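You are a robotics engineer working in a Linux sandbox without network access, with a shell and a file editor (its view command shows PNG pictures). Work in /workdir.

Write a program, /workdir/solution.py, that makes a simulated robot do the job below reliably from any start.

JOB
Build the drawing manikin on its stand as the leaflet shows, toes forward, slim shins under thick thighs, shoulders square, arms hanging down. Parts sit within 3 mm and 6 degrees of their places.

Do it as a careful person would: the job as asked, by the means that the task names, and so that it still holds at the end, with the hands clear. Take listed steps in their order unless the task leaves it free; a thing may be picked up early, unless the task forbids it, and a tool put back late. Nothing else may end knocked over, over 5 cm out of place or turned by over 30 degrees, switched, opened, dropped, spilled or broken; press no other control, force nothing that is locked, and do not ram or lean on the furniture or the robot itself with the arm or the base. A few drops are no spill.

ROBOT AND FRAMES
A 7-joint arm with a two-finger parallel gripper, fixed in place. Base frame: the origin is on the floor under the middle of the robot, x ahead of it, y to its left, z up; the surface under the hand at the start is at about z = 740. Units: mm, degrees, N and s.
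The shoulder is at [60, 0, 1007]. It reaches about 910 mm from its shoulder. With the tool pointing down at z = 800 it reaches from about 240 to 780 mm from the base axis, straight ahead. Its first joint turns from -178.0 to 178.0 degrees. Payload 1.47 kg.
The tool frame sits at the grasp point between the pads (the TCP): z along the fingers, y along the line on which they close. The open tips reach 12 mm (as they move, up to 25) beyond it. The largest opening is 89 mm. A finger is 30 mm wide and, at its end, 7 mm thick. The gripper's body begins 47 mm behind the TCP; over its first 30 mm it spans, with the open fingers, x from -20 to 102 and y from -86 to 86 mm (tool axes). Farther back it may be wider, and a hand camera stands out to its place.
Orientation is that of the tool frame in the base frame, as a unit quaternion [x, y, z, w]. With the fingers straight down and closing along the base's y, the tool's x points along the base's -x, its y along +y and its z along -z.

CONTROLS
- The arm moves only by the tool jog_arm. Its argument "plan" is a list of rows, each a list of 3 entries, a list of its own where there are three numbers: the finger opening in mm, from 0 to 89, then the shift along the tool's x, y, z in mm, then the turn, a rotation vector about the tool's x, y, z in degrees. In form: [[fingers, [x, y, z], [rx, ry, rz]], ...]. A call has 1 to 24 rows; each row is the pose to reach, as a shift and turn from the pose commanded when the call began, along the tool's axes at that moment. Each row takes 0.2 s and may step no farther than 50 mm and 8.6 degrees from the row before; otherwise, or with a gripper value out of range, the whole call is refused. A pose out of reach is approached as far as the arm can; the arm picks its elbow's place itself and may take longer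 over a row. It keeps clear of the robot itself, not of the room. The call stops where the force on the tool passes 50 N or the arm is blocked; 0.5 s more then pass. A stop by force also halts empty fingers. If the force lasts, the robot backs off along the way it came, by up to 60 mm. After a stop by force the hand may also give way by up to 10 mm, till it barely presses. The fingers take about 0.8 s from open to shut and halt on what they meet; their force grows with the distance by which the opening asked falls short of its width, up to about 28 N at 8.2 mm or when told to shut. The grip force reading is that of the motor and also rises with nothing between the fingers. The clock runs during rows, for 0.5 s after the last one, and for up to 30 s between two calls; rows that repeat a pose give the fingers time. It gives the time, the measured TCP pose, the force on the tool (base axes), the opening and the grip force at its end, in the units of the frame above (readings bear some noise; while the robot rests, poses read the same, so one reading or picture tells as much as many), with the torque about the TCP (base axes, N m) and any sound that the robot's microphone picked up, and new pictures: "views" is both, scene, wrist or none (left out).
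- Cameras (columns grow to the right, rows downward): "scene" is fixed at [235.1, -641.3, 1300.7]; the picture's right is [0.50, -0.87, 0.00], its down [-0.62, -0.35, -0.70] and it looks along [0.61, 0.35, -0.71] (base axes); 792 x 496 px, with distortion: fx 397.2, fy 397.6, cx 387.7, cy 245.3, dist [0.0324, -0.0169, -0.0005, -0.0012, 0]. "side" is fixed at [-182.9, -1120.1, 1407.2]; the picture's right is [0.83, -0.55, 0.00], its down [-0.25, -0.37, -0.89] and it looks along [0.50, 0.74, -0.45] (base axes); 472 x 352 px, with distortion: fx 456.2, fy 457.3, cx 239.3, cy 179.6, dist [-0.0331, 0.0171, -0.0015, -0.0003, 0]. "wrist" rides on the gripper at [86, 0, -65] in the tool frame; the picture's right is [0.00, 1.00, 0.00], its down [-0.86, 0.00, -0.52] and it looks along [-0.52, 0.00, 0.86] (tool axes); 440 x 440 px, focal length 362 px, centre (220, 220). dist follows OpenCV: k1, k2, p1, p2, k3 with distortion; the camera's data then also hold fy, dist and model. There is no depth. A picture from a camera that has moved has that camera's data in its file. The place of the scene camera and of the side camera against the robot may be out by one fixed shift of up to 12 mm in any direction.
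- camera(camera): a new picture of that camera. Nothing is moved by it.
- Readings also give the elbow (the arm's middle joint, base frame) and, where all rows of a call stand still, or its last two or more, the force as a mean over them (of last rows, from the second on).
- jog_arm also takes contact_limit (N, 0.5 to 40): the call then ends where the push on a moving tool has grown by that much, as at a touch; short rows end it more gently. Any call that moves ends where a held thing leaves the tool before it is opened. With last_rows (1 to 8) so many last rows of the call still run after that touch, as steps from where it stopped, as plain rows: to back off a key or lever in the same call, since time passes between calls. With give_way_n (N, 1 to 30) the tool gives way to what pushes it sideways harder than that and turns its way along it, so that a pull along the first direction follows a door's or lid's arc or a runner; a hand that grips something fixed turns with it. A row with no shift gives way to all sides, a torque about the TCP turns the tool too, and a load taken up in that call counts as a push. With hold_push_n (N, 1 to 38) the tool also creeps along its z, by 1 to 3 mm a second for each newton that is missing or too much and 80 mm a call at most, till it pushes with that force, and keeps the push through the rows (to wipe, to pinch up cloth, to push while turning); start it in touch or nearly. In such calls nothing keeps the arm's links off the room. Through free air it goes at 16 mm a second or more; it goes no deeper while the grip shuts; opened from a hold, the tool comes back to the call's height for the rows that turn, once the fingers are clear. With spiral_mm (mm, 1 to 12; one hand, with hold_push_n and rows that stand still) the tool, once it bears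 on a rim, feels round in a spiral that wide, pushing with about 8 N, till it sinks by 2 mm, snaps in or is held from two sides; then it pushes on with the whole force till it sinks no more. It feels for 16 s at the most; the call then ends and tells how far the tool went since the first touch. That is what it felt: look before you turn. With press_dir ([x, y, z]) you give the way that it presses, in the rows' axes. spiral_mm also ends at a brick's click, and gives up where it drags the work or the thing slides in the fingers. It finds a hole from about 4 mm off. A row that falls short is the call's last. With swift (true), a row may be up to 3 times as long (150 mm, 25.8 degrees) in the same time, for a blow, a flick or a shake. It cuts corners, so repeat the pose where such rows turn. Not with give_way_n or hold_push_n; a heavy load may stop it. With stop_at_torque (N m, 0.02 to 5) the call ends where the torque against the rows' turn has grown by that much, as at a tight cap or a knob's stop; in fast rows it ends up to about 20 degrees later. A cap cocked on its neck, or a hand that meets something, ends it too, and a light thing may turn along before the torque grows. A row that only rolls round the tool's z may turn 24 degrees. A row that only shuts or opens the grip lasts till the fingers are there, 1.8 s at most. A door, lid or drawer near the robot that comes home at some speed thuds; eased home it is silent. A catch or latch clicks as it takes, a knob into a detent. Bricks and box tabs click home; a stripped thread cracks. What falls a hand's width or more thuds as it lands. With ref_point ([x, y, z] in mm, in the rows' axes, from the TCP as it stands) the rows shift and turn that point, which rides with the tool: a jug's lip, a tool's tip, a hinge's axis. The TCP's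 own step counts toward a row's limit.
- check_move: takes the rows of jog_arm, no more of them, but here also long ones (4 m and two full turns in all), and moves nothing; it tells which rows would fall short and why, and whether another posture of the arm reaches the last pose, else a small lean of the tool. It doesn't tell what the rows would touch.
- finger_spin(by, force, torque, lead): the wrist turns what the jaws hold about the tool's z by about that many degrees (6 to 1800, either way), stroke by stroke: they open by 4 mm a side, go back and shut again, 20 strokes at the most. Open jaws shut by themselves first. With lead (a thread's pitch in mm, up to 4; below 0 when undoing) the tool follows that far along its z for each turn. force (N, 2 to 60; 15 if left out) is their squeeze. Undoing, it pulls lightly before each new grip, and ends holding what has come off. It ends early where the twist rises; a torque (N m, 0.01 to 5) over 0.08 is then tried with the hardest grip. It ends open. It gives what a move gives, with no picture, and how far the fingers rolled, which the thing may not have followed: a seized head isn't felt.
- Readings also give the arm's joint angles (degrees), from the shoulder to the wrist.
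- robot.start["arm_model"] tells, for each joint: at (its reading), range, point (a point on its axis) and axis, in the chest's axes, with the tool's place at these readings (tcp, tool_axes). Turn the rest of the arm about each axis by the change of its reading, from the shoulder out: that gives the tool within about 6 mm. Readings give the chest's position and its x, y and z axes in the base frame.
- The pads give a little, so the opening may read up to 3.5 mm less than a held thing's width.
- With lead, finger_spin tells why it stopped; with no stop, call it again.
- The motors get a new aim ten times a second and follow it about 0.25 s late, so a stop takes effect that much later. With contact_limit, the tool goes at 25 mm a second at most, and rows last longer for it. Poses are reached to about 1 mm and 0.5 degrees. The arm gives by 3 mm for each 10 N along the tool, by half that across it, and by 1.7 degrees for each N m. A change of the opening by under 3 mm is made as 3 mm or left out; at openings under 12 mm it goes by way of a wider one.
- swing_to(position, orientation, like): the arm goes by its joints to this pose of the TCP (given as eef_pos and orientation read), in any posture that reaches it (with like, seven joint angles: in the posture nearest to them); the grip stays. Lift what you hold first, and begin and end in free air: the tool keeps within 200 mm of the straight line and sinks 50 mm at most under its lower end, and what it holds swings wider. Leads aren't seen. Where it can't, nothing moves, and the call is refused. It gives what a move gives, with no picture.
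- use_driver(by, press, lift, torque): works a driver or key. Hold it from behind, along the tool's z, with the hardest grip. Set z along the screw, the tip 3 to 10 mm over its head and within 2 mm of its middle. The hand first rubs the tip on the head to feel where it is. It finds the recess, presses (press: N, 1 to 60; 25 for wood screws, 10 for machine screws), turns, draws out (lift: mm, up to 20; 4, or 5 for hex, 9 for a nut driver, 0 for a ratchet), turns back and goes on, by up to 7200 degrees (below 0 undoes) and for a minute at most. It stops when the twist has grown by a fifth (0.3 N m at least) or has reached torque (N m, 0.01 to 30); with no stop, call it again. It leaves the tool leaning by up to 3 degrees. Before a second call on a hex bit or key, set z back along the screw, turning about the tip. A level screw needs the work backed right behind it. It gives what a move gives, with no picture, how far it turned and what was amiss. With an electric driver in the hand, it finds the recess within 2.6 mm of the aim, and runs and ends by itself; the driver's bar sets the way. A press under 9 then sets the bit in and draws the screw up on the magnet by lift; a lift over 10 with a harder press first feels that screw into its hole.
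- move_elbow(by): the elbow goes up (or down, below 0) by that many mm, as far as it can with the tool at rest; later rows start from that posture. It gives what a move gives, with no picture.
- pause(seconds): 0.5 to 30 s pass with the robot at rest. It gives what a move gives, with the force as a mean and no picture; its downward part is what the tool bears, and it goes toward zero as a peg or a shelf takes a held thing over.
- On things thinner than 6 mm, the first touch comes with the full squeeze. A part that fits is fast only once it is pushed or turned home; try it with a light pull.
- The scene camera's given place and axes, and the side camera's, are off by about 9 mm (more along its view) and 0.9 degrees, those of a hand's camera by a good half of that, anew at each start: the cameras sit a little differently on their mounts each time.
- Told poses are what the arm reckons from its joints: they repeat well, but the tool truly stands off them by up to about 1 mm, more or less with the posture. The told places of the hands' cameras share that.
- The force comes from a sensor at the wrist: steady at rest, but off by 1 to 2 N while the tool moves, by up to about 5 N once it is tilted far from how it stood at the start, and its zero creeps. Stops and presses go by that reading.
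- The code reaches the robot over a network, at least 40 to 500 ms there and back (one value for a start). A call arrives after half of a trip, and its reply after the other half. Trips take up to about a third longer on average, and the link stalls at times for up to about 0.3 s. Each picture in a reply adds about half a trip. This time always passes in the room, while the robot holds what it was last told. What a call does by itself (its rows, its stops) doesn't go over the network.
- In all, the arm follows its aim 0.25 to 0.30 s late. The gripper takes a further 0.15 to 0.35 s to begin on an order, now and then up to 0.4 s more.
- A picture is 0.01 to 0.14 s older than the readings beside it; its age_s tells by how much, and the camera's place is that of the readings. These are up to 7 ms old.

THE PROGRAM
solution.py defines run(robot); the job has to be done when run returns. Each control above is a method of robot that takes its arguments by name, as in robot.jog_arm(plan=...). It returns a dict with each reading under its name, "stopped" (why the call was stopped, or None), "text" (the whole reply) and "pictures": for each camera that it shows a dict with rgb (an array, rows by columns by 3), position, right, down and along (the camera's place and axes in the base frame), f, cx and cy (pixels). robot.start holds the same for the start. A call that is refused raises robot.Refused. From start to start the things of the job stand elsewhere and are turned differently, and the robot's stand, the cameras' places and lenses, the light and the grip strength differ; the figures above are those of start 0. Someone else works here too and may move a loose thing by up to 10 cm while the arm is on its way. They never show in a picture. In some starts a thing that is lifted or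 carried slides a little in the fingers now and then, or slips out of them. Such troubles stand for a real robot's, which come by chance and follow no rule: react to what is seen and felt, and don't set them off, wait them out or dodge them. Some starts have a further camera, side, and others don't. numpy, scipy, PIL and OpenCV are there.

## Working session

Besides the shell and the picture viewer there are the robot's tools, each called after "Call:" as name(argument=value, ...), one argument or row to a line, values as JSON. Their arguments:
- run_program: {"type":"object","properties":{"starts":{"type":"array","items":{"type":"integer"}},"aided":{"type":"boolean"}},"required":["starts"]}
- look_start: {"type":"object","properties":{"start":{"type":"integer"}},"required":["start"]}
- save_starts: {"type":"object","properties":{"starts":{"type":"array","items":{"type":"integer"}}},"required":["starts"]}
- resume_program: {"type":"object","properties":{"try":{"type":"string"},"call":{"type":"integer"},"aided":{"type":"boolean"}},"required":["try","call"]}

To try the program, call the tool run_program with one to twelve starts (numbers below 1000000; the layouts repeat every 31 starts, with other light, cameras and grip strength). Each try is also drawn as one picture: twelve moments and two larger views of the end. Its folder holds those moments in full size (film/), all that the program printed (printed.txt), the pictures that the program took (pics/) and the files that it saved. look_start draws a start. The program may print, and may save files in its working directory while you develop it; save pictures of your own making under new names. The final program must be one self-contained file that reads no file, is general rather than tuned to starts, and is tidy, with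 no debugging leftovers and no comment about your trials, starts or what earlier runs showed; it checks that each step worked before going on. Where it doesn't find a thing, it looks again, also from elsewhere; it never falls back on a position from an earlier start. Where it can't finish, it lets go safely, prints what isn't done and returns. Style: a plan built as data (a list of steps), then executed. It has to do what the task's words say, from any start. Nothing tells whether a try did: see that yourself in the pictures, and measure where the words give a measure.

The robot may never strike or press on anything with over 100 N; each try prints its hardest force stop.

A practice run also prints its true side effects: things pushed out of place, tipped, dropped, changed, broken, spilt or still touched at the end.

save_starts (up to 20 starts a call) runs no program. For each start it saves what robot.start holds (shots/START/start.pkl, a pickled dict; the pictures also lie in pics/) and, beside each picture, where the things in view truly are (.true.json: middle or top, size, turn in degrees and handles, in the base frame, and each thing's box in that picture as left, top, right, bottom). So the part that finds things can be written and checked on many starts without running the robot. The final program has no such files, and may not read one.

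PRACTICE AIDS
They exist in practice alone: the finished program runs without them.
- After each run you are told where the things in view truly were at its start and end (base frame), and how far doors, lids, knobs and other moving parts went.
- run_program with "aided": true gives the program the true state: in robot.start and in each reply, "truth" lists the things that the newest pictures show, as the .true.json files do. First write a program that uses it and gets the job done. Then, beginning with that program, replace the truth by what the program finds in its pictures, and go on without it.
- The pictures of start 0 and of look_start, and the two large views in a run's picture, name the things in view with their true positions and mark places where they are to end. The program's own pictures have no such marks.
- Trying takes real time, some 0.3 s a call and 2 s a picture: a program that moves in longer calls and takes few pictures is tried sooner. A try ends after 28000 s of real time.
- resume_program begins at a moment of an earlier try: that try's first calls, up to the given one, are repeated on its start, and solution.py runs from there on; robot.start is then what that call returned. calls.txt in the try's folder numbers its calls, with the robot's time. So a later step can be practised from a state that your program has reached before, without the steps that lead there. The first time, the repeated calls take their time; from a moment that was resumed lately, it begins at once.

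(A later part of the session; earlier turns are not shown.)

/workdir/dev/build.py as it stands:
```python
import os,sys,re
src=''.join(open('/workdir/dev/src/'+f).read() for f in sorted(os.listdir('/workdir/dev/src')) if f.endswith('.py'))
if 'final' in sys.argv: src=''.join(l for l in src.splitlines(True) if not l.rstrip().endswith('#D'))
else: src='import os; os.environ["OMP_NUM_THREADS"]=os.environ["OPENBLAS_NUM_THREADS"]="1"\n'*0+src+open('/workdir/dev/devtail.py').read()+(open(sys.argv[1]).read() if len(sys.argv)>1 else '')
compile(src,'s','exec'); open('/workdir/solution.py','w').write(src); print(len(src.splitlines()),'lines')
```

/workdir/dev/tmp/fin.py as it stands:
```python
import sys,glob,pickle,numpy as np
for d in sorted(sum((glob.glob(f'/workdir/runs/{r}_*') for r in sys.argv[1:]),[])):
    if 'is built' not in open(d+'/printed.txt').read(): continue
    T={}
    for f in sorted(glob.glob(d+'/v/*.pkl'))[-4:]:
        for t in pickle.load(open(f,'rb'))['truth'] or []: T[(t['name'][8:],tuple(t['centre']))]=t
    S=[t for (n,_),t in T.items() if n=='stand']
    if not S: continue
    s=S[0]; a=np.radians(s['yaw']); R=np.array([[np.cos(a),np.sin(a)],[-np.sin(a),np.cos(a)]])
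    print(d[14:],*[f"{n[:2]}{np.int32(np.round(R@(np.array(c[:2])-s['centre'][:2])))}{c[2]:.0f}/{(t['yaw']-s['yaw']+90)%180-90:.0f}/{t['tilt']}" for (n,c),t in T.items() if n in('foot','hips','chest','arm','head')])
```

```bash
cd /workdir/dev; grep -n "askew\|TROUBLE\|take foot\|final" ../runs/043_start112/notes.txt | cut -c1-170; python build.py; ls ../runs | tail -5
```

```text
19: 436  17 askew (foot [418.   270.19 800.95] [-0.02  0.21  0.98] 1.00 413.00)
24: 459  18 take foot 37.16 0 [ -0.     9.    27.99 127.28 127.28  -0.  ] [ 0.04 -0.46  0.14] 1.00 71.00
77: 784  41 TROUBLE the thigh slipped in the fingers
103: 935  59 TROUBLE the thigh sits badly in the fingers
249:2091 121 final stand [ 0. -0.  0. -0.  0. -0.] (0.00 0.00) 0.99
250:2091 121 final left foot [ 0.01  0.02  0.44 -1.72  0.13  1.11] (0.73 2.05) 0.95
251:2091 121 final right foot [-0.12  0.16  0.47 -2.05 -0.15  1.78] (0.85 2.72) 0.95
252:2091 121 final left shin [-0.11  0.08 -0.1   0.22  0.36 -0.98] (0.16 0.42) 1.00
253:2091 121 final right shin [-0.1   0.22 -0.05 -0.25  0.11  0.05] (0.38 0.27) 1.00
254:2091 121 final left thigh [ 0.03  0.18 -0.52 -0.02 -0.03 -1.4 ] (0.56 0.03) 1.00
255:2091 121 final right thigh [-0.13  0.17 -0.44  0.25 -0.52  1.01] (0.66 0.58) 1.00
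256:2091 121 final hips [-0.09 -0.1  -0.6   0.14 -0.38  1.14] (0.65 1.21) 0.80
257:2091 121 final waist ball [ 0.01  0.03 -0.6   0.06 -0.09 -0.17] (0.60 0.11) 0.00
258:2091 121 final chest [-0.14 -0.17 -0.55  0.1   0.17 -0.02] (0.60 0.20) 1.00
259:2091 121 final head [ 0.24 -0.16 -0.72  0.21  0.48 -1.51] (0.91 0.52) 0.97
260:2091 121 final left arm [ -2.26 -10.76  -0.7   -4.81   1.53  -0.37] (4.41 5.05) 1.00
261:2091 121 final right arm [-1.22 -0.68 -0.83 -0.12  0.51 -0.34] (1.11 0.53) 0.98
275:2184 125 final stand [ 0. -0.  0. -0.  0.  0.] (0.00 0.00) 0.99
276:2184 125 final left foot [-0.07 -0.1   0.42 -1.78  0.11  1.3 ] (0.67 2.20) 0.95
277:2184 125 final right foot [-0.03  0.09  0.5  -2.    0.05  1.07] (0.84 2.27) 0.97
278:2184 125 final left shin [-0.1  -0.03 -0.05  0.12  0.22 -0.53] (0.12 0.25) 1.00
279:2184 125 final right shin [-0.03  0.23 -0.01 -0.62  0.11 -1.1 ] (0.61 0.63) 1.00
280:2184 125 final left thigh [ 0.09  0.16 -0.43 -0.38  0.11 -0.19] (0.62 0.40) 1.00
281:2184 125 final right thigh [-0.06  0.28 -0.39  0.18 -0.53 -1.66] (0.60 0.56) 1.00
282:2184 125 final hips [ 0.07 -0.31 -0.56  0.15 -0.16  1.49] (0.66 1.51) 0.70
283:2184 125 final waist ball [ 0.27  0.06 -0.49 -0.   -0.08 -0.23] (0.56 0.08) 0.00
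284:2184 125 final chest [-0.18  0.1  -0.49  0.17  0.28  0.12] (0.49 0.35) 1.00
285:2184 125 final head [-0.02 -0.2  -0.65  0.03  0.48 -1.43] (0.72 0.48) 0.98
286:2184 125 final left arm [-1.25  1.71 -0.88  0.75  0.61 -0.35] (1.21 0.97) 1.00
287:2184 125 final right arm [-0.85 -0.98 -0.77 -0.2   0.34 -0.34] (1.12 0.39) 0.98
2121 lines
039_start112
039_start113
039_start114
039_start115
043_start112
```

Call:
run_program(
  starts=[105,5048,116,117,118,119,120,121,122,123,124,127],
  aided=true,
)

```text
start 105: the program ran to its end; ended at 1692 s after 882 calls; force stops 0; side effects: none; picture: runs/044_start105/film.png
truly, at the start (base frame, mm): manikin stand middle [408.0, 475.0, 774.0], turned -10.0 degrees; manikin foot middle [490.0, 249.0, 757.0], turned -27.0 degrees; manikin shin middle [148.0, 577.0, 791.0], turned 55.0 degrees; manikin thigh middle [344.0, 578.0, 795.0], turned 94.0 degrees; manikin foot middle [265.0, 388.0, 757.0], turned 101.0 degrees; manikin shin middle [483.0, 139.0, 791.0], turned 7.0 degrees; manikin thigh middle [533.0, 373.0, 795.0], turned -120.0 degrees; manikin hips middle [257.0, 624.0, 783.0], turned -108.0 degrees; manikin waist ball middle [87.0, 524.0, 759.0], turned 100.0 degrees; manikin chest middle [349.0, 213.0, 787.0], turned -105.0 degrees; manikin head middle [473.0, 67.0, 775.0], turned -133.0 degrees; manikin arm middle [118.0, 663.0, 757.0], turned 133.0 degrees; manikin arm middle [644.0, 96.0, 757.0], turned -47.0 degrees
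truly, at the end (base frame, mm): manikin stand middle [409.0, 475.0, 774.0], turned 15.0 degrees; manikin foot middle [431.0, 469.0, 777.0], turned 15.0 degrees; manikin shin middle [389.0, 470.0, 827.0], turned 39.0 degrees; manikin thigh middle [389.0, 471.0, 901.0], turned -122.0 degrees; manikin foot middle [393.0, 459.0, 777.0], turned 16.0 degrees; manikin shin middle [428.0, 481.0, 827.0], turned 120.0 degrees; manikin thigh middle [428.0, 481.0, 901.0], turned 113.0 degrees; manikin hips middle [409.0, 476.0, 967.0], turned -165.0 degrees; manikin waist ball middle [409.0, 476.0, 977.0], turned -93.0 degrees; manikin chest middle [409.0, 476.0, 1025.0], turned -165.0 degrees; manikin head middle [409.0, 476.0, 1075.0], turned 96.0 degrees; manikin arm middle [378.0, 468.0, 975.0], turned -166.0 degrees; manikin arm middle [440.0, 485.0, 975.0], turned 15.0 degrees; manikin work board middle [380.0, 378.0, 750.0], turned -47.0 degrees; manikin leaflet middle [602.0, 620.0, 873.0], turned -47.0 degrees
right foot: the foot sits badly in the fingers
right thigh: the right thigh did not stay on its pin
waist ball: the waist ball slipped in the fingers
head: the fingers missed the head
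The manikin is built.

start 5048: the program ran to its end; ended at 1641 s after 811 calls; force stops 0; side effects: none; picture: runs/044_start5048/film.png
truly, at the start (base frame, mm): manikin stand middle [421.0, -19.0, 774.0], turned 25.0 degrees; manikin foot middle [427.0, 97.0, 757.0], turned -57.0 degrees; manikin shin middle [327.0, 315.0, 791.0], turned -108.0 degrees; manikin thigh middle [374.0, 244.0, 795.0], turned 1.0 degrees; manikin foot middle [576.0, -153.0, 757.0], turned -137.0 degrees; manikin shin middle [566.0, -80.0, 791.0], turned -82.0 degrees; manikin thigh middle [283.0, -256.0, 795.0], turned 47.0 degrees; manikin hips middle [593.0, 277.0, 783.0], turned -107.0 degrees; manikin waist ball middle [536.0, 34.0, 759.0], turned -157.0 degrees; manikin chest middle [472.0, -323.0, 787.0], turned 135.0 degrees; manikin head middle [426.0, -240.0, 775.0], turned -158.0 degrees; manikin arm middle [443.0, 377.0, 757.0], turned 90.0 degrees; manikin arm middle [437.0, -396.0, 757.0], turned -90.0 degrees; manikin work board middle [438.0, -10.0, 750.0], turned -90.0 degrees; manikin leaflet middle [763.0, -112.0, 873.0], turned -94.0 degrees
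truly, at the end (base frame, mm): manikin stand middle [422.0, -19.0, 774.0], turned -1.0 degrees; manikin foot middle [402.0, -6.0, 777.0], turned -180.0 degrees; manikin shin middle [402.0, -18.0, 827.0], turned 132.0 degrees; manikin thigh middle [442.0, -19.0, 901.0], turned 167.0 degrees; manikin foot middle [442.0, -7.0, 777.0], turned -179.0 degrees; manikin shin middle [442.0, -19.0, 827.0], turned 143.0 degrees; manikin thigh middle [402.0, -18.0, 901.0], turned -165.0 degrees; manikin hips middle [422.0, -19.0, 967.0], turned -1.0 degrees; manikin waist ball middle [422.0, -19.0, 977.0], turned -39.0 degrees; manikin chest middle [422.0, -19.0, 1025.0], turned 180.0 degrees; manikin head middle [422.0, -19.0, 1075.0], turned -94.0 degrees; manikin arm middle [390.0, -18.0, 975.0], turned -180.0 degrees; manikin arm middle [453.0, -19.0, 975.0], turned 0.0 degrees; manikin leaflet middle [763.0, -112.0, 873.0], turned -94.0 degrees; manikin work board middle [438.0, -10.0, 750.0], turned -90.0 degrees
left foot: the foot slipped in the fingers
right foot: the foot slipped in the fingers
right thigh: the thigh slipped in the fingers
The manikin is built.

start 116: the program ran to its end; ended at 1061 s after 581 calls; force stops 0; side effects: none; picture: runs/044_start116/film.png
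truly, at the start (base frame, mm): manikin stand middle [416.0, 346.0, 774.0], turned 2.0 degrees; manikin foot middle [273.0, 578.0, 757.0], turned 179.0 degrees; manikin shin middle [120.0, 404.0, 782.0], turned 12.0 degrees; manikin thigh middle [240.0, 416.0, 795.0], turned -147.0 degrees; manikin foot middle [687.0, 202.0, 757.0], turned -154.0 degrees; manikin shin middle [715.0, 283.0, 791.0], turned 105.0 degrees; manikin thigh middle [641.0, 105.0, 795.0], turned -165.0 degrees; manikin hips middle [347.0, 485.0, 783.0], turned -155.0 degrees; manikin waist ball middle [144.0, 481.0, 759.0], turned 123.0 degrees; manikin chest middle [549.0, 294.0, 787.0], turned -106.0 degrees; manikin head middle [617.0, -10.0, 775.0], turned 176.0 degrees; manikin arm middle [151.0, 631.0, 757.0], turned 135.0 degrees; manikin arm middle [695.0, 82.0, 757.0], turned -45.0 degrees
truly, at the end (base frame, mm): manikin stand middle [416.0, 347.0, 774.0], turned 23.0 degrees; manikin foot middle [439.0, 344.0, 777.0], turned 23.0 degrees; manikin shin middle [435.0, 355.0, 827.0], turned 163.0 degrees; manikin thigh middle [435.0, 355.0, 901.0], turned -77.0 degrees; manikin foot middle [403.0, 328.0, 777.0], turned 24.0 degrees; manikin shin middle [398.0, 339.0, 827.0], turned 123.0 degrees; manikin thigh middle [398.0, 339.0, 901.0], turned -143.0 degrees; manikin hips middle [416.0, 347.0, 967.0], turned 24.0 degrees; manikin waist ball middle [416.0, 347.0, 977.0], turned 25.0 degrees; manikin chest middle [416.0, 347.0, 1025.0], turned 24.0 degrees; manikin head middle [417.0, 347.0, 1075.0], turned -26.0 degrees; manikin arm middle [387.0, 334.0, 975.0], turned -156.0 degrees; manikin arm middle [445.0, 360.0, 975.0], turned 25.0 degrees; manikin work board middle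 [422.0, 356.0, 750.0], turned -45.0 degrees
The manikin is built.

start 117: the program ran to its end; ended at 747 s after 474 calls; force stops 0; side effects: none; picture: runs/044_start117/film.png
truly, at the start (base frame, mm): manikin stand middle [425.0, 322.0, 774.0], turned 29.0 degrees; manikin foot middle [340.0, 436.0, 757.0], turned -47.0 degrees; manikin shin middle [103.0, 587.0, 782.0], turned -20.0 degrees; manikin thigh middle [69.0, 422.0, 795.0], turned 175.0 degrees; manikin foot middle [296.0, 377.0, 757.0], turned -125.0 degrees; manikin shin middle [481.0, 163.0, 791.0], turned -112.0 degrees; manikin thigh middle [789.0, 100.0, 795.0], turned -119.0 degrees; manikin hips middle [143.0, 372.0, 783.0], turned 127.0 degrees; manikin waist ball middle [301.0, 300.0, 759.0], turned 129.0 degrees; manikin chest middle [460.0, 91.0, 787.0], turned -153.0 degrees; manikin head middle [598.0, 303.0, 775.0], turned -40.0 degrees; manikin arm middle [152.0, 543.0, 757.0], turned 135.0 degrees; manikin arm middle [699.0, -4.0, 757.0], turned -45.0 degrees; manikin work board middle [424.0, 269.0, 750.0], turned -45.0 degrees
truly, at the end (base frame, mm): manikin stand middle [424.0, 321.0, 774.0], turned 29.0 degrees; manikin foot middle [412.0, 301.0, 777.0], turned 29.0 degrees; manikin shin middle [441.0, 331.0, 827.0], turned -117.0 degrees; manikin thigh middle [441.0, 331.0, 901.0], turned 85.0 degrees; manikin foot middle [447.0, 321.0, 777.0], turned 30.0 degrees; manikin shin middle [406.0, 312.0, 827.0], turned -176.0 degrees; manikin thigh middle [406.0, 312.0, 901.0], turned -124.0 degrees; manikin hips middle [424.0, 322.0, 967.0], turned 29.0 degrees; manikin waist ball middle [424.0, 322.0, 977.0], turned 114.0 degrees; manikin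 chest middle [424.0, 321.0, 1025.0], turned -149.0 degrees; manikin head middle [424.0, 322.0, 1075.0], turned 109.0 degrees; manikin arm middle [397.0, 305.0, 975.0], turned -150.0 degrees; manikin arm middle [452.0, 338.0, 975.0], turned 30.0 degrees; manikin work board middle [424.0, 269.0, 750.0], turned -45.0 degrees; manikin leaflet middle [648.0, 502.0, 873.0], turned -38.0 degrees
The manikin is built.

start 118: the program ran to its end; ended at 1020 s after 570 calls; force stops 0; side effects: none; picture: runs/044_start118/film.png
truly, at the start (base frame, mm): manikin stand middle [218.0, 362.0, 774.0], turned 161.0 degrees; manikin foot middle [298.0, 157.0, 754.0], turned -2.0 degrees; manikin shin middle [108.0, 499.0, 791.0], turned -77.0 degrees; manikin thigh middle [385.0, 492.0, 795.0], turned -31.0 degrees; manikin foot middle [511.0, 285.0, 757.0], turned -100.0 degrees; manikin shin middle [526.0, 115.0, 791.0], turned 115.0 degrees; manikin thigh middle [526.0, 186.0, 795.0], turned -125.0 degrees; manikin hips middle [329.0, 567.0, 783.0], turned -42.0 degrees; manikin waist ball middle [377.0, 366.0, 759.0], turned 68.0 degrees; manikin chest middle [466.0, 17.0, 787.0], turned -70.0 degrees; manikin head middle [540.0, -10.0, 775.0], turned -72.0 degrees; manikin arm middle [98.0, 598.0, 757.0], turned 135.0 degrees; manikin arm middle [645.0, 52.0, 757.0], turned -45.0 degrees; manikin work board middle [371.0, 324.0, 750.0], turned -45.0 degrees; manikin leaflet middle [559.0, 574.0, 873.0], turned -41.0 degrees
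truly, at the end (base frame, mm): manikin stand middle [218.0, 363.0, 774.0], turned -123.0 degrees; manikin foot middle [217.0, 340.0, 777.0], turned 58.0 degrees; manikin shin middle [229.0, 380.0, 827.0], turned -103.0 degrees; manikin thigh middle [229.0, 380.0, 901.0], turned 90.0 degrees; manikin foot middle [239.0, 373.0, 777.0], turned 57.0 degrees; manikin shin middle [207.0, 346.0, 827.0], turned -86.0 degrees; manikin thigh middle [207.0, 346.0, 901.0], turned -85.0 degrees; manikin hips middle [218.0, 363.0, 967.0], turned 57.0 degrees; manikin waist ball middle [218.0, 364.0, 977.0], turned -42.0 degrees; manikin chest middle [218.0, 363.0, 1025.0], turned 58.0 degrees; manikin head middle [218.0, 364.0, 1075.0], turned -1.0 degrees; manikin arm middle [201.0, 337.0, 975.0], turned -122.0 degrees; manikin arm middle [235.0, 391.0, 975.0], turned 58.0 degrees; manikin work board middle [371.0, 324.0, 750.0], turned -45.0 degrees; manikin leaflet middle [559.0, 574.0, 873.0], turned -41.0 degrees
The manikin is built.

start 119: the program ran to its end; ended at 965 s after 594 calls; force stops 0; side effects: none; picture: runs/044_start119/film.png
truly, at the start (base frame, mm): manikin stand middle [421.0, -19.0, 774.0], turned 25.0 degrees; manikin foot middle [427.0, 97.0, 757.0], turned -57.0 degrees; manikin shin middle [327.0, 315.0, 791.0], turned -108.0 degrees; manikin thigh middle [374.0, 244.0, 795.0], turned 1.0 degrees; manikin foot middle [576.0, -153.0, 757.0], turned -137.0 degrees; manikin shin middle [566.0, -80.0, 791.0], turned -82.0 degrees; manikin thigh middle [283.0, -256.0, 795.0], turned 47.0 degrees; manikin hips middle [593.0, 277.0, 783.0], turned -107.0 degrees; manikin waist ball middle [536.0, 34.0, 759.0], turned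 -157.0 degrees; manikin chest middle [472.0, -323.0, 787.0], turned 135.0 degrees; manikin head middle [426.0, -240.0, 775.0], turned -158.0 degrees; manikin arm middle [443.0, 377.0, 757.0], turned 90.0 degrees; manikin arm middle [437.0, -396.0, 757.0], turned -90.0 degrees; manikin work board middle [438.0, -10.0, 750.0], turned -90.0 degrees; manikin leaflet middle [763.0, -112.0, 873.0], turned -94.0 degrees
truly, at the end (base frame, mm): manikin stand middle [420.0, -19.0, 774.0], turned 0.0 degrees; manikin foot middle [401.0, -7.0, 777.0], turned -180.0 degrees; manikin shin middle [440.0, -19.0, 827.0], turned 86.0 degrees; manikin thigh middle [440.0, -19.0, 901.0], turned -90.0 degrees; manikin foot middle [440.0, -7.0, 777.0], turned 180.0 degrees; manikin shin middle [400.0, -19.0, 827.0], turned 144.0 degrees; manikin thigh middle [400.0, -19.0, 901.0], turned -83.0 degrees; manikin hips middle [420.0, -19.0, 967.0], turned 0.0 degrees; manikin waist ball middle [420.0, -19.0, 977.0], turned 36.0 degrees; manikin chest middle [420.0, -19.0, 1025.0], turned 179.0 degrees; manikin head middle [420.0, -19.0, 1075.0], turned -112.0 degrees; manikin arm middle [388.0, -20.0, 975.0], turned 179.0 degrees; manikin arm middle [452.0, -19.0, 975.0], turned -1.0 degrees; manikin leaflet middle [763.0, -112.0, 873.0], turned -94.0 degrees; manikin work board middle [438.0, -10.0, 750.0], turned -90.0 degrees
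waist ball: the waist ball slipped in the fingers
The manikin is built.

start 120: the program ran to its end; ended at 818 s after 497 calls; force stops 0; side effects: none; picture: runs/044_start120/film.png
truly, at the start (base frame, mm): manikin stand middle [434.0, -73.0, 774.0], turned -107.0 degrees; manikin foot middle [536.0, 206.0, 757.0], turned 174.0 degrees; manikin shin middle [312.0, 130.0, 791.0], turned -140.0 degrees; manikin thigh middle [386.0, 42.0, 795.0], turned -94.0 degrees; manikin foot middle [367.0, -383.0, 757.0], turned -116.0 degrees; manikin shin middle [571.0, -278.0, 791.0], turned -30.0 degrees; manikin thigh middle [560.0, -51.0, 795.0], turned -119.0 degrees; manikin hips middle [468.0, 230.0, 783.0], turned -102.0 degrees; manikin waist ball middle [337.0, 66.0, 759.0], turned 121.0 degrees; manikin chest middle [561.0, -200.0, 787.0], turned -108.0 degrees; manikin head middle [403.0, -224.0, 775.0], turned -89.0 degrees; manikin arm middle [438.0, 300.0, 757.0], turned 88.0 degrees; manikin arm middle [416.0, -473.0, 757.0], turned -92.0 degrees
truly, at the end (base frame, mm): manikin stand middle [434.0, -72.0, 774.0], turned 174.0 degrees; manikin foot middle [455.0, -63.0, 777.0], turned 174.0 degrees; manikin shin middle [454.0, -75.0, 827.0], turned -56.0 degrees; manikin thigh middle [454.0, -75.0, 901.0], turned 112.0 degrees; manikin foot middle [415.0, -59.0, 777.0], turned 174.0 degrees; manikin shin middle [414.0, -70.0, 827.0], turned 124.0 degrees; manikin thigh middle [415.0, -70.0, 901.0], turned -20.0 degrees; manikin hips middle [434.0, -73.0, 967.0], turned 173.0 degrees; manikin waist ball middle [434.0, -73.0, 977.0], turned -40.0 degrees; manikin chest middle [434.0, -73.0, 1025.0], turned -6.0 degrees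; manikin head middle [434.0, -73.0, 1075.0], turned 171.0 degrees; manikin arm middle [402.0, -69.0, 975.0], turned 173.0 degrees; manikin arm middle [466.0, -76.0, 975.0], turned -5.0 degrees; manikin leaflet middle [750.0, -108.0, 873.0], turned -91.0 degrees; manikin work board middle [425.0, -86.0, 750.0], turned -92.0 degrees
The manikin is built.

start 121: the program ran to its end; ended at 2520 s after 1336 calls; force stops 0; side effects: none; picture: runs/044_start121/film.png
truly, at the start (base frame, mm): manikin stand middle [408.0, 216.0, 774.0], turned 139.0 degrees; manikin foot middle [516.0, 291.0, 757.0], turned -84.0 degrees; manikin shin middle [46.0, 456.0, 791.0], turned -63.0 degrees; manikin thigh middle [292.0, 306.0, 795.0], turned -109.0 degrees; manikin foot middle [335.0, 527.0, 757.0], turned 103.0 degrees; manikin shin middle [427.0, 47.0, 791.0], turned 65.0 degrees; manikin thigh middle [502.0, 384.0, 795.0], turned -26.0 degrees; manikin hips middle [285.0, 630.0, 783.0], turned 35.0 degrees; manikin waist ball middle [323.0, 420.0, 759.0], turned 121.0 degrees; manikin chest middle [661.0, 237.0, 787.0], turned 99.0 degrees; manikin head middle [701.0, 137.0, 775.0], turned 53.0 degrees; manikin arm middle [94.0, 614.0, 757.0], turned 134.0 degrees; manikin arm middle [629.0, 56.0, 757.0], turned -46.0 degrees; manikin work board middle [360.0, 334.0, 750.0], turned -46.0 degrees
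truly, at the end (base frame, mm): manikin stand middle [352.0, 215.0, 774.0], turned -155.0 degrees; manikin foot middle [339.0, 196.0, 777.0], turned 27.0 degrees; manikin shin middle [334.0, 207.0, 827.0], turned 153.0 degrees; manikin thigh middle [370.0, 224.0, 901.0], turned -169.0 degrees; manikin foot middle [375.0, 213.0, 777.0], turned 23.0 degrees; manikin shin middle [370.0, 224.0, 827.0], turned 158.0 degrees; manikin thigh middle [334.0, 207.0, 901.0], turned 162.0 degrees; manikin hips middle [353.0, 215.0, 967.0], turned -155.0 degrees; manikin waist ball middle [353.0, 216.0, 977.0], turned -2.0 degrees; manikin chest middle [353.0, 215.0, 1025.0], turned -153.0 degrees; manikin head middle [353.0, 215.0, 1075.0], turned 31.0 degrees; manikin arm middle [325.0, 201.0, 975.0], turned -155.0 degrees; manikin arm middle [382.0, 229.0, 975.0], turned 25.0 degrees; manikin work board middle [360.0, 334.0, 750.0], turned -46.0 degrees
stand: the fingers missed the stand
right foot: the foot slipped in the fingers
right shin: the right shin did not stay on its pin
left arm: the left arm does not go home
left arm: the arm sits badly in the fingers
right arm: the right arm does not go home
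right arm: the right arm does not go home
The manikin is built.

start 122: the program ran to its end; ended at 1044 s after 571 calls; force stops 0; side effects: none; picture: runs/044_start122/film.png
truly, at the start (base frame, mm): manikin stand middle [362.0, 453.0, 774.0], turned -116.0 degrees; manikin foot middle [357.0, 168.0, 754.0], turned -28.0 degrees; manikin shin middle [235.0, 572.0, 791.0], turned 133.0 degrees; manikin thigh middle [409.0, 574.0, 795.0], turned -28.0 degrees; manikin foot middle [400.0, 214.0, 757.0], turned 82.0 degrees; manikin shin middle [439.0, 124.0, 791.0], turned -176.0 degrees; manikin thigh middle [621.0, 145.0, 795.0], turned 25.0 degrees; manikin hips middle [313.0, 598.0, 783.0], turned -123.0 degrees; manikin waist ball middle [218.0, 341.0, 759.0], turned 125.0 degrees; manikin chest middle [505.0, 53.0, 787.0], turned -35.0 degrees; manikin head middle [599.0, 259.0, 775.0], turned -46.0 degrees; manikin arm middle [164.0, 602.0, 757.0], turned 136.0 degrees; manikin arm middle [716.0, 61.0, 757.0], turned -44.0 degrees
truly, at the end (base frame, mm): manikin stand middle [363.0, 454.0, 774.0], turned -96.0 degrees; manikin foot middle [349.0, 435.0, 777.0], turned -95.0 degrees; manikin shin middle [365.0, 474.0, 827.0], turned 23.0 degrees; manikin thigh middle [365.0, 474.0, 901.0], turned -159.0 degrees; manikin foot middle [353.0, 475.0, 777.0], turned -96.0 degrees; manikin shin middle [361.0, 434.0, 827.0], turned 133.0 degrees; manikin thigh middle [361.0, 434.0, 901.0], turned 40.0 degrees; manikin hips middle [363.0, 453.0, 967.0], turned 85.0 degrees; manikin waist ball middle [363.0, 453.0, 977.0], turned -104.0 degrees; manikin chest middle [363.0, 454.0, 1025.0], turned -96.0 degrees; manikin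 head middle [363.0, 453.0, 1075.0], turned -121.0 degrees; manikin arm middle [368.0, 485.0, 975.0], turned 85.0 degrees; manikin arm middle [360.0, 422.0, 975.0], turned -95.0 degrees; manikin work board middle [439.0, 330.0, 750.0], turned -44.0 degrees; manikin leaflet middle [656.0, 577.0, 873.0], turned -55.0 degrees
head: something new lies by the head
The manikin is built.

start 123: the program ran to its end; ended at 1279 s after 764 calls; force stops 0; side effects: none; picture: runs/044_start123/film.png
truly, at the start (base frame, mm): manikin stand middle [380.0, 401.0, 774.0], turned 55.0 degrees; manikin foot middle [256.0, 676.0, 757.0], turned 2.0 degrees; manikin shin middle [309.0, 273.0, 791.0], turned 180.0 degrees; manikin thigh middle [369.0, 589.0, 795.0], turned 162.0 degrees; manikin foot middle [361.0, 232.0, 757.0], turned -32.0 degrees; manikin shin middle [718.0, -48.0, 750.0], turned -142.0 degrees; manikin thigh middle [600.0, 257.0, 795.0], turned -27.0 degrees; manikin hips middle [450.0, 501.0, 783.0], turned 32.0 degrees; manikin waist ball middle [273.0, 477.0, 759.0], turned 121.0 degrees; manikin chest middle [551.0, 312.0, 787.0], turned -41.0 degrees; manikin head middle [514.0, 241.0, 775.0], turned -178.0 degrees; manikin arm middle [154.0, 615.0, 757.0], turned 133.0 degrees; manikin arm middle [684.0, 52.0, 757.0], turned -47.0 degrees; manikin work board middle [418.0, 332.0, 750.0], turned -47.0 degrees
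truly, at the end (base frame, mm): manikin stand middle [379.0, 401.0, 774.0], turned 30.0 degrees; manikin foot middle [403.0, 401.0, 777.0], turned 30.0 degrees; manikin shin middle [397.0, 411.0, 827.0], turned -117.0 degrees; manikin thigh middle [397.0, 411.0, 901.0], turned 85.0 degrees; manikin foot middle [368.0, 381.0, 777.0], turned 29.0 degrees; manikin shin middle [362.0, 391.0, 827.0], turned -76.0 degrees; manikin thigh middle [362.0, 392.0, 901.0], turned 59.0 degrees; manikin hips middle [380.0, 401.0, 967.0], turned -151.0 degrees; manikin waist ball middle [380.0, 402.0, 977.0], turned 119.0 degrees; manikin chest middle [380.0, 401.0, 1025.0], turned -150.0 degrees; manikin head middle [380.0, 401.0, 1075.0], turned -32.0 degrees; manikin arm middle [352.0, 386.0, 975.0], turned -151.0 degrees; manikin arm middle [408.0, 418.0, 975.0], turned 29.0 degrees; manikin work board middle [418.0, 332.0, 750.0], turned -47.0 degrees; manikin leaflet middle [663.0, 515.0, 873.0], turned -48.0 degrees
left foot: the fingers missed the foot
left thigh: the left thigh does not go on its pin
The manikin is built.

start 124: the program ran to its end; ended at 940 s after 536 calls; force stops 0; side effects: none; picture: runs/044_start124/film.png
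truly, at the start (base frame, mm): manikin stand middle [458.0, -176.0, 774.0], turned 94.0 degrees; manikin foot middle [310.0, 126.0, 757.0], turned -130.0 degrees; manikin shin middle [404.0, 42.0, 791.0], turned 139.0 degrees; manikin thigh middle [295.0, 29.0, 795.0], turned -84.0 degrees; manikin foot middle [404.0, -459.0, 757.0], turned 100.0 degrees; manikin shin middle [330.0, -166.0, 791.0], turned 21.0 degrees; manikin thigh middle [584.0, -65.0, 795.0], turned -3.0 degrees; manikin hips middle [454.0, 19.0, 783.0], turned -85.0 degrees; manikin waist ball middle [442.0, 213.0, 759.0], turned 168.0 degrees; manikin chest middle [540.0, -409.0, 787.0], turned 141.0 degrees; manikin head middle [578.0, -288.0, 775.0], turned -145.0 degrees; manikin arm middle [434.0, 264.0, 757.0], turned 91.0 degrees; manikin arm middle [452.0, -509.0, 757.0], turned -89.0 degrees; manikin work board middle [441.0, -123.0, 750.0], turned -89.0 degrees; manikin leaflet middle [764.0, -80.0, 873.0], turned -80.0 degrees
truly, at the end (base frame, mm): manikin stand middle [458.0, -175.0, 774.0], turned 149.0 degrees; manikin foot middle [468.0, -196.0, 777.0], turned -31.0 degrees; manikin shin middle [440.0, -165.0, 827.0], turned 119.0 degrees; manikin thigh middle [440.0, -164.0, 901.0], turned 21.0 degrees; manikin foot middle [434.0, -175.0, 777.0], turned -31.0 degrees; manikin shin middle [475.0, -186.0, 827.0], turned 102.0 degrees; manikin thigh middle [475.0, -185.0, 901.0], turned 84.0 degrees; manikin hips middle [458.0, -175.0, 967.0], turned 149.0 degrees; manikin waist ball middle [458.0, -175.0, 977.0], turned -18.0 degrees; manikin chest middle [458.0, -175.0, 1025.0], turned 147.0 degrees; manikin head middle [458.0, -175.0, 1075.0], turned 172.0 degrees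; manikin arm middle [431.0, -157.0, 975.0], turned 147.0 degrees; manikin arm middle [485.0, -192.0, 975.0], turned -32.0 degrees; manikin work board middle [441.0, -123.0, 750.0], turned -89.0 degrees
The manikin is built.

start 127: the program ran to its end; ended at 922 s after 545 calls; force stops 0; side effects: none; picture: runs/044_start127/film.png
truly, at the start (base frame, mm): manikin stand middle [526.0, 16.0, 774.0], turned 61.0 degrees; manikin foot middle [373.0, 85.0, 757.0], turned -110.0 degrees; manikin shin middle [457.0, -121.0, 791.0], turned 24.0 degrees; manikin thigh middle [333.0, 187.0, 795.0], turned 72.0 degrees; manikin foot middle [290.0, -225.0, 757.0], turned -178.0 degrees; manikin shin middle [536.0, -472.0, 791.0], turned 30.0 degrees; manikin thigh middle [471.0, -212.0, 795.0], turned -62.0 degrees; manikin hips middle [318.0, 261.0, 783.0], turned -140.0 degrees; manikin waist ball middle [537.0, 186.0, 759.0], turned -57.0 degrees; manikin chest middle [343.0, -137.0, 787.0], turned -128.0 degrees; manikin head middle [448.0, -298.0, 775.0], turned 47.0 degrees; manikin arm middle [453.0, 287.0, 757.0], turned 88.0 degrees; manikin arm middle [431.0, -486.0, 757.0], turned -92.0 degrees; manikin work board middle [441.0, -99.0, 750.0], turned -92.0 degrees
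truly, at the end (base frame, mm): manikin stand middle [526.0, 16.0, 774.0], turned 22.0 degrees; manikin foot middle [540.0, 34.0, 777.0], turned -159.0 degrees; manikin shin middle [507.0, 9.0, 827.0], turned -87.0 degrees; manikin thigh middle [544.0, 23.0, 901.0], turned -24.0 degrees; manikin foot middle [503.0, 19.0, 777.0], turned -158.0 degrees; manikin shin middle [544.0, 23.0, 827.0], turned 32.0 degrees; manikin thigh middle [507.0, 8.0, 901.0], turned -73.0 degrees; manikin hips middle [525.0, 16.0, 967.0], turned -158.0 degrees; manikin waist ball middle [525.0, 16.0, 977.0], turned -158.0 degrees; manikin chest middle [525.0, 16.0, 1025.0], turned -158.0 degrees; manikin head middle [525.0, 16.0, 1075.0], turned 90.0 degrees; manikin arm middle [554.0, 30.0, 975.0], turned 21.0 degrees; manikin arm middle [495.0, 4.0, 975.0], turned -156.0 degrees; manikin leaflet middle [750.0, -124.0, 873.0], turned -93.0 degrees; manikin work board middle [441.0, -99.0, 750.0], turned -92.0 degrees
The manikin is built.
```

```bash
cd /workdir/dev; cp -r src src_044; OMP_NUM_THREADS=1 python tmp/fin.py 044; grep -v " patch \| plain \| filled \| peck \| ease " ../runs/044_start121/notes.txt | cut -c1-190 | sed -n 1,40p
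```

```text
044_start105 fo[ 20 -11]777/0/0 fo[-20 -11]777/1/0 hi[0 1]967/0/0 ch[0 1]1025/0/0 he[0 1]1075/81/0 ar[-32   1]975/-1/1 ar[33  2]975/0/1
044_start116 fo[ 20 -12]777/0/0 fo[-19 -12]777/1/0 hi[0 0]967/1/0 ch[0 0]1025/1/0 he[1 0]1075/-49/0 ar[-32  -1]975/1/1 ar[32  1]975/2/1
044_start117 fo[-20 -12]777/0/0 fo[ 20 -11]777/1/0 hi[0 1]967/0/0 ch[0 0]1025/2/0 he[0 1]1075/80/0 ar[-31  -1]975/1/1 ar[33  1]975/1/1
044_start118 fo[20 12]777/1/0 fo[-20  12]777/0/0 hi[0 0]967/0/0 ch[0 0]1025/1/0 he[-1 -1]1075/-58/0 ar[31  0]975/1/1 ar[-33  -1]975/1/1
044_start119 fo[-19  12]777/0/0 fo[20 12]777/0/0 hi[0 0]967/0/0 ch[0 0]1025/-1/0 he[0 0]1075/68/0 ar[-32  -1]975/-1/1 ar[32  0]975/-1/1
044_start120 fo[-20 -11]777/0/0 fo[ 20 -11]777/0/0 hi[0 1]967/-1/0 ch[0 1]1025/0/0 he[0 1]1075/-3/0 ar[32  0]975/-1/1 ar[-32   1]975/1/1
044_start121 fo[20 12]777/2/0 fo[-20  12]777/-2/0 hi[-1  0]967/0/0 ch[-1  0]1025/2/0 he[-1  0]1075/6/0 ar[30  1]975/0/1 ar[-33   0]975/0/1
044_start122 fo[ 20 -12]777/1/0 fo[-20 -12]777/0/0 hi[1 0]967/1/0 ch[0 0]1025/0/0 he[1 0]1075/-25/0 ar[-31   2]975/1/2 ar[32  0]975/1/1
044_start123 fo[ 21 -12]777/0/0 fo[-20 -12]777/-1/0 hi[1 0]967/-1/0 ch[1 0]1025/0/0 he[1 0]1075/-62/0 ar[-31   1]975/-1/1 ar[34  0]975/-1/2
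044_start124 fo[-19  13]777/0/0 fo[21 12]777/0/0 hi[0 0]967/0/0 ch[0 0]1025/-2/0 he[0 0]1075/23/0 ar[32 -2]975/-2/1 ar[-32   1]975/-1/1
044_start127 fo[20 11]777/-1/0 fo[-20  11]777/0/0 hi[-1  0]967/0/0 ch[-1  0]1025/0/0 he[-1  0]1075/68/0 ar[31  2]975/-1/3 ar[-33   0]975/2/1
044_start5048 fo[-20  13]777/1/0 fo[20 12]777/2/0 hi[0 0]967/0/0 ch[0 0]1025/1/0 he[0 0]1075/87/0 ar[-32   0]975/1/1 ar[31  1]975/1/1
   0   0 STEP free hand
   1   0 STEP overview
 249  14 stock [-2.18 -2.32 -7.24 -0.18  0.06  0.7 ] [361.14 333.17 749.  ] [408.13 215.4  749.    -0.     0.   -41.11] () (stand)
 249  14 STEP stand
 255  14 turn 65
 284  15 take stand 0 0 [ -0.     0.    48.19 127.28 127.28  -0.  ] [-0.17  0.09  0.  ] 0.97 415.00
 292  15 width 0.00 [-0.26  0.21 -0.29]
 294  15 TROUBLE the fingers missed the stand
 294  15 STEP free hand
 297  15 STEP overview
 425  29 stock [-2.18 -2.32 -7.24 -0.18  0.06  0.7 ] [361.14 333.17 749.  ] [354.04 212.79 749.     0.     0.   134.61] () (stand)
 425  29 STEP stand
 426  29 turn 70
 457  30 take stand 0 0 [  -0.     -0.     48.19 -127.28  127.28    0.  ] [-0.22 -0.12  0.  ] 0.97 428.00
 467  30 width 46.00 [-0.32 -0.17 -0.29]
 508  34 stand [-0.19 -2.21  0.   -0.    0.    0.26] 0.98 0.71
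 508  34 STEP upright
 508  34 STEP left foot
 522  35 take foot 37.26 7.50 [ -0.     9.    28.89 127.28 127.28  -0.  ] [-0.53  0.52  0.  ] 1.00 65.00
 529  35 width 19.90 [0.2  0.15 0.41]
 542  36 load foot [ 0.33 -0.04  0.22 -0.13 -0.53  0.46] 0.97 0.62 49.00
 547  37 load foot [ 0.38 -0.07  0.26 -0.1  -0.24  0.2 ] 0.91 0.62 45.00
 553  38 load foot [ 0.42 -0.2   0.23 -0.31 -0.55 -0.77] 0.94 0.62 45.00
 553  38 sight 3 ((stand [-0. -0.  0.  0.  0.  0.] 0.97 1061.00))
 553  38 pins [ 0.  0. 30.] 0.00
 575  38 seat 4 [-0.61 -0.08  0.11 -0.21 -0.21  0.17]
 575  38 seated [-0.61 -0.08  0.11 -0.21 -0.21  0.17]
 586  39 after left foot [-0.33 -0.02  0.14  0.25 -0.02 -0.76] (0.45 0.80) 0.97 58.00
 586  39 STEP right foot
 596  40 take foot 40.32 7.50 [ -0.     9.    28.89 127.28 127.28  -0.  ] [-0.97  0.55  0.  ] 1.00 63.00
 605  40 width 19.90 [-0.58 -0.38  0.41]
 613  40 TROUBLE the foot slipped in the fingers
 613  40 STEP free hand
 616  40 STEP overview
 725  54 stock [-2.18 -2.32 -7.24 -0.18  0.06  0.7 ] [361.14 333.17 749.  ] [353.09 215.11 749.    -0.     0.    25.36] () (stand left foot)
 725  54 STEP stand
 725  54 STEP upright
 725  54 STEP right foot
 758  55 take foot 38.43 7.50 [ -0.     9.    28.89 127.28 127.28  -0.  ] [-0.96 -0.34  0.  ] 1.00 62.00
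 766  55 width 19.90 [-0.04  0.35  0.11]
```

```bash
cd /workdir/dev; grep -v " patch \| plain \| filled \| peck \| final " ../runs/044_start121/notes.txt | cut -c1-150 | sed -n '/STEP left arm/,$p' | grep -v " ease " | head -150
```

```text
2136 130 STEP left arm
2146 131 take arm 47.03 7.50 [  5.56 -20.76  73.   -58.11 -75.73 -58.11] [-0.62  1.54  0.34] 1.00 186.00
2155 131 width 16.70 [ 0.55  0.22 -0.35]
2178 132 load arm [ 0.02  0.16  0.73  2.61 -0.34  0.6 ] 1.00 0.00 169.00
2185 133 load arm [ 0.01  0.08  0.68  1.32 -0.22  0.64] 0.95 0.17 159.00
2193 134 load arm [0.27 0.01 0.28 1.56 0.11 0.54] 1.00 0.20 173.00
2194 134 sight 3 ((chest [ 0.55 -0.43 -0.93 -0.34  0.03  1.46] 0.95 243.00))
2194 134 mouth 0 [18.26  0.66 -0.8 ]
2199 134 before [ 5.48 -0.64 -0.11]
2249 135 gap 13.00
2346 136 gap 12.20
2392 137 gap 11.80
2439 138 gap 11.80
2439 138 TROUBLE the left arm does not go home
2439 138 STEP free hand
2463 139 slid
2464 139 load arm [-0.01  0.69  0.03  5.32  0.05  0.14] 1.00 -0.09 158.00
2507 139 STEP overview
2624 153 stock [-2.18 -2.32 -7.24 -0.18  0.06  0.7 ] [361.14 333.17 749.  ] [352.51 214.28 749.    -0.     0.    24.62] () (stand left foot right foot
2624 153 STEP stand
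2624 153 STEP upright
2624 153 STEP left arm
2657 154 take arm 43.13 16.25 [  6.02  22.45  73.    58.11 -75.73  58.11] [-0.52  0.5   0.48] 1.00 161.00
2665 154 width 16.30 [ 0.33 -0.64  0.4 ]
2692 155 slid
2693 155 load arm [-0.    0.13 -0.    0.81  0.01  0.02] 0.92 0.40 170.00
2717 156 load arm [-0.1   0.59 -0.46  3.3   0.48  0.08] 0.98 0.08 170.00
2741 157 load arm [-0.11  0.72 -0.44  4.09  0.43  0.12] 0.98 0.20 179.00
2743 157 sight 3 ((chest [ 0.75  1.69 -0.16 -0.58  0.51 -0.53] 0.93 194.00))
2743 157 TROUBLE the arm sits badly in the fingers
2743 157 STEP free hand
2767 158 slid
2767 158 load arm [-0.    0.3  -0.    2.02  0.02  0.03] 1.00 0.32 190.00
2817 158 STEP overview
2936 172 stock [-2.18 -2.32 -7.24 -0.18  0.06  0.7 ] [361.14 333.17 749.  ] [352.57 214.4  749.     0.     0.    24.7 ] () (stand left foot right foot
2936 172 STEP stand
2936 172 STEP upright
2936 172 STEP left arm
2967 173 take arm 37.27 0 [  5.18 -19.31  73.   -58.11 -75.73 -58.11] [-0.91  0.21  0.18] 1.00 181.00
2976 173 width 16.70 [-0.17  0.88  0.38]
3003 174 load arm [-0.15 -0.17  0.66 -3.33 -0.41  0.3 ] 0.99 0.20 166.00
3015 175 load arm [-0.17 -0.18  0.42 -2.64 -0.64  0.37] 0.96 0.17 150.00
3031 176 load arm [-0.05 -0.18  0.51 -2.36 -0.16  0.33] 1.00 0.11 161.00
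3032 176 sight 3 ((chest [-0.52 -0.17 -1.05  0.07  0.13  1.26] 0.88 217.00))
3032 176 mouth 0 [17.28  0.46 -0.97]
3037 176 before [ 4.41 -0.19  0.43]
3082 177 gap 11.80
3182 178 gap 0.20
3201 179 after left arm [-1.99  0.12 -1.71  0.53  0.91 -2.19] (1.99 1.05) 1.00 122.00
3201 179 STEP right arm
3214 180 take arm 51.02 16.25 [  6.02  22.45  73.    58.11 -75.73  58.11] [-0.22  0.49  0.42] 1.00 167.00
3223 180 width 16.30 [-0.5  -0.11 -0.35]
3261 181 load arm [ 0.47  1.05  0.42  9.95 -0.02  0.66] 1.00 -0.04 178.00
3281 182 load arm [ 0.43  1.1   0.46 10.34  0.03  0.7 ] 1.00 0.10 185.00
3300 183 load arm [ 0.41  1.13  0.43 10.71  0.06  0.69] 1.00 0.10 186.00
3302 183 sight 3 ((chest [-2.03  0.01 -0.91  0.75  0.53 -2.44] 0.93 197.00))
3302 183 mouth 0 [19.28 -0.72 -0.47]
3317 183 before [ 5.01 -0.83 -0.17]
3359 184 gap 17.00
3381 185 load arm [ 0.4   1.11  0.45 10.68 -0.01  0.66] 1.00 -0.02 179.00
3400 186 load arm [ 0.4   1.13  0.45 10.61  0.    0.69] 1.00 0.10 185.00
3422 187 load arm [ 0.38  1.15  0.46 10.85  0.06  0.69] 1.00 0.06 183.00
3424 187 sight 3 ((chest [-2.28  0.22 -0.82  0.96  0.3  -1.3 ] 0.96 218.00))
3424 187 mouth 0 [19.73 -0.15 -0.5 ]
3439 187 before [ 5.7  -0.46  0.2 ]
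3486 188 gap 15.00
3510 189 load arm [ 0.38  1.16  0.41 10.96  0.    0.66] 1.00 -0.06 178.00
3533 190 load arm [ 0.36  1.16  0.44 10.94  0.03  0.69] 1.00 0.10 185.00
3555 191 load arm [ 0.36  1.17  0.43 11.09  0.06  0.7 ] 1.00 0.06 182.00
3556 191 sight 3 ((chest [-1.94  0.15 -0.66  1.05  0.4   0.74] 0.94 196.00))
3556 191 mouth 1.50 [19.31  2.62 -0.3 ]
3570 191 before [ 6.31 -0.01 -0.45]
3612 192 gap 14.20
3637 193 load arm [ 0.33  1.16  0.44 11.17 -0.02  0.7 ] 1.00 -0.06 176.00
3659 194 load arm [ 0.3   1.18  0.44 11.23  0.03  0.72] 1.00 0.10 184.00
3680 195 load arm [ 0.28  1.19  0.46 11.39  0.06  0.72] 1.00 0.06 180.00
3681 195 sight 3 ((chest [-2.36 -0.56 -0.8   1.02  0.32  1.79] 0.92 187.00))
3681 195 mouth -1.50 [19.76  0.87 -0.5 ]
3695 195 before [ 5.2  -0.64  0.04]
3741 196 gap 14.60
3766 197 load arm [ 0.29  1.15  0.44 11.22 -0.01  0.69] 1.00 0.02 180.00
3790 198 load arm [ 0.23  1.23  0.47 11.73  0.03  0.73] 1.00 0.06 181.00
3812 199 load arm [ 0.28  1.23  0.39 11.8   0.08  0.73] 1.00 0.06 179.00
3813 199 sight 3 ((chest [-2.63 -0.89 -0.81  1.13  0.38  2.06] 0.94 196.00))
3813 199 mouth 2.80 [19.98  5.75 -0.48]
3826 199 before [ 5.82 -0.51 -0.02]
3872 200 gap 11.40
3953 201 gap 15.80
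3974 202 gap 14.60
3999 203 gap 14.60
3999 203 TROUBLE the right arm does not go home
3999 203 STEP free hand
4017 204 load arm [ 0.18  1.25  0.51 12.15 -0.05  0.69] 1.00 -0.14 172.00
4073 204 STEP overview
4183 218 bends (267.00 166.00 386.00 116.00 433.00 101.00 849.00 99.00 874.00 -76.00 957.00)
4191 218 stock [-2.18 -2.32 -7.24 -0.18  0.06  0.7 ] [361.14 333.17 749.  ] [352.62 214.2  749.     0.     0.    26.75] () (stand left foot right foot
4191 218 STEP stand
4191 218 STEP upright
4228 218 width 31.50 [ 0.59  0.43 -0.55]
4299 222 STEP right arm
4309 223 take arm 61.50 16.25 [  6.02  22.45  73.    58.11 -75.73  58.11] [-0.15  0.58  0.34] 1.00 170.00
4317 223 width 16.00 [-0.17 -0.58 -0.08]
4373 224 load arm [-0.25  0.28  0.57  2.78 -0.    0.38] 0.99 -0.09 162.00
4379 225 load arm [-0.26  0.33  0.6   2.96  0.02  0.43] 1.00 0.00 168.00
4385 226 load arm [-0.3   0.34  0.65  3.16 -0.01  0.43] 1.00 0.12 175.00
4386 226 sight 3 ((chest [-1.82  0.6  -0.56  0.11  0.38  7.95] 0.96 192.00))
4386 226 mouth 0 [18.9   3.81 -0.21]
4391 226 before [ 5.09 -0.18 -0.4 ]
4438 227 gap 11.80
4538 228 gap 10.20
4595 229 gap 9.40
4649 230 gap 8.60
4649 230 TROUBLE the right arm does not go home
4649 230 STEP free hand
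4669 231 load arm [-0.26  0.27  0.64  2.79  0.04  0.4 ] 0.99 0.12 173.00
4717 231 STEP overview
4840 245 stock [-2.18 -2.32 -7.24 -0.18  0.06  0.7 ] [361.14 333.17 749.  ] [352.6  214.38 749.     0.    -0.    26.36] () (stand left foot right foot
4840 245 STEP stand
4840 245 STEP upright
4840 245 STEP right arm
4876 246 take arm 76.87 36.25 [  0.    23.24  73.    69.28 -69.28  69.28] [-1.1   0.34  0.4 ] 1.00 190.00
4886 246 width 16.30 [ 0.05  0.27 -0.13]
4931 247 load arm [0.05 0.12 0.2  1.86 0.05 0.35] 1.00 -0.02 175.00
4939 248 load arm [0.05 0.15 0.17 2.14 0.09 0.39] 1.00 -0.05 173.00
4947 249 load arm [ 0.18  0.19 -0.07  1.81  0.24  0.34] 1.00 0.22 186.00
4947 249 sight 3 ((chest [-2.22 -0.05 -0.85  0.88  0.51  1.65] 0.98 156.00))
4947 249 mouth 0 [19.48  1.67 -0.44]
4954 249 before [5.09 0.02 0.33]
5004 250 gap 13.80
5121 251 gap 0.20
5146 252 after right arm [ 0.11  0.92 -0.64 -0.53 -0.08  1.88] (1.75 0.54) 1.00 131.00
5146 252 STEP last look
5218 256 width 17.70 [-0.04 -0.06  0.3 ]
```

```bash
cd /workdir/dev; OMP_NUM_THREADS=1 python rv.py 044_121 132 134 135 138; cat tmp/f3.py; OMP_NUM_THREADS=1 python tmp/f3.py 044_121 132 139 arm chest | cut -c1-260
```

```text
import sys; sys.path.insert(0,'/workdir/dev')
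from bench import *
run=sys.argv[1]; names=sys.argv[4].split(',')
for n in range(int(sys.argv[2]),int(sys.argv[3])):
    D=pickle.load(open(rd(run)+'/v/%03d.pkl'%n,'rb')); print(n,origin(D['pose']).round(),D['joints'].round(),*[f"{a[:2]}{np.int32(b)}{c:.0f}/{d}" for a,b,c,d in tr(run,n,names)])
132 [463. 231. 996.] [   8.   59.    2.   54.   53.  143. -131.] ar[ 95 612 755]134/88 ar[438 232 991]59/0
133 [463. 232. 995.] [   7.   52.    0.   66.   54.  137. -134.] ar[ 95 612 755]134/88 ar[438 236 991]51/0
134 [457. 240. 980.] [   2.   36.   -0.   98.   62.  116. -140.] ar[ 95 612 755]134/88 ar[436 253 976]28/0
135 [414. 220. 980.] [   1.   28.   -1.  110.   60.  115. -145.] ar[ 95 612 755]134/88 ar[394 234 976]31/1
136 [402. 215. 980.] [   0.   26.   -1.  113.   59.  115. -146.] ar[ 95 612 755]134/88 ar[382 229 976]31/1
137 [400. 214. 980.] [   0.   26.   -1.  113.   59.  115. -146.] ar[ 95 612 755]134/88 ar[380 227 976]32/1
138 [400. 213. 980.] [  -0.   26.   -1.  113.   59.  115. -146.] ar[ 95 612 755]134/88 ar[380 227 976]32/1
```

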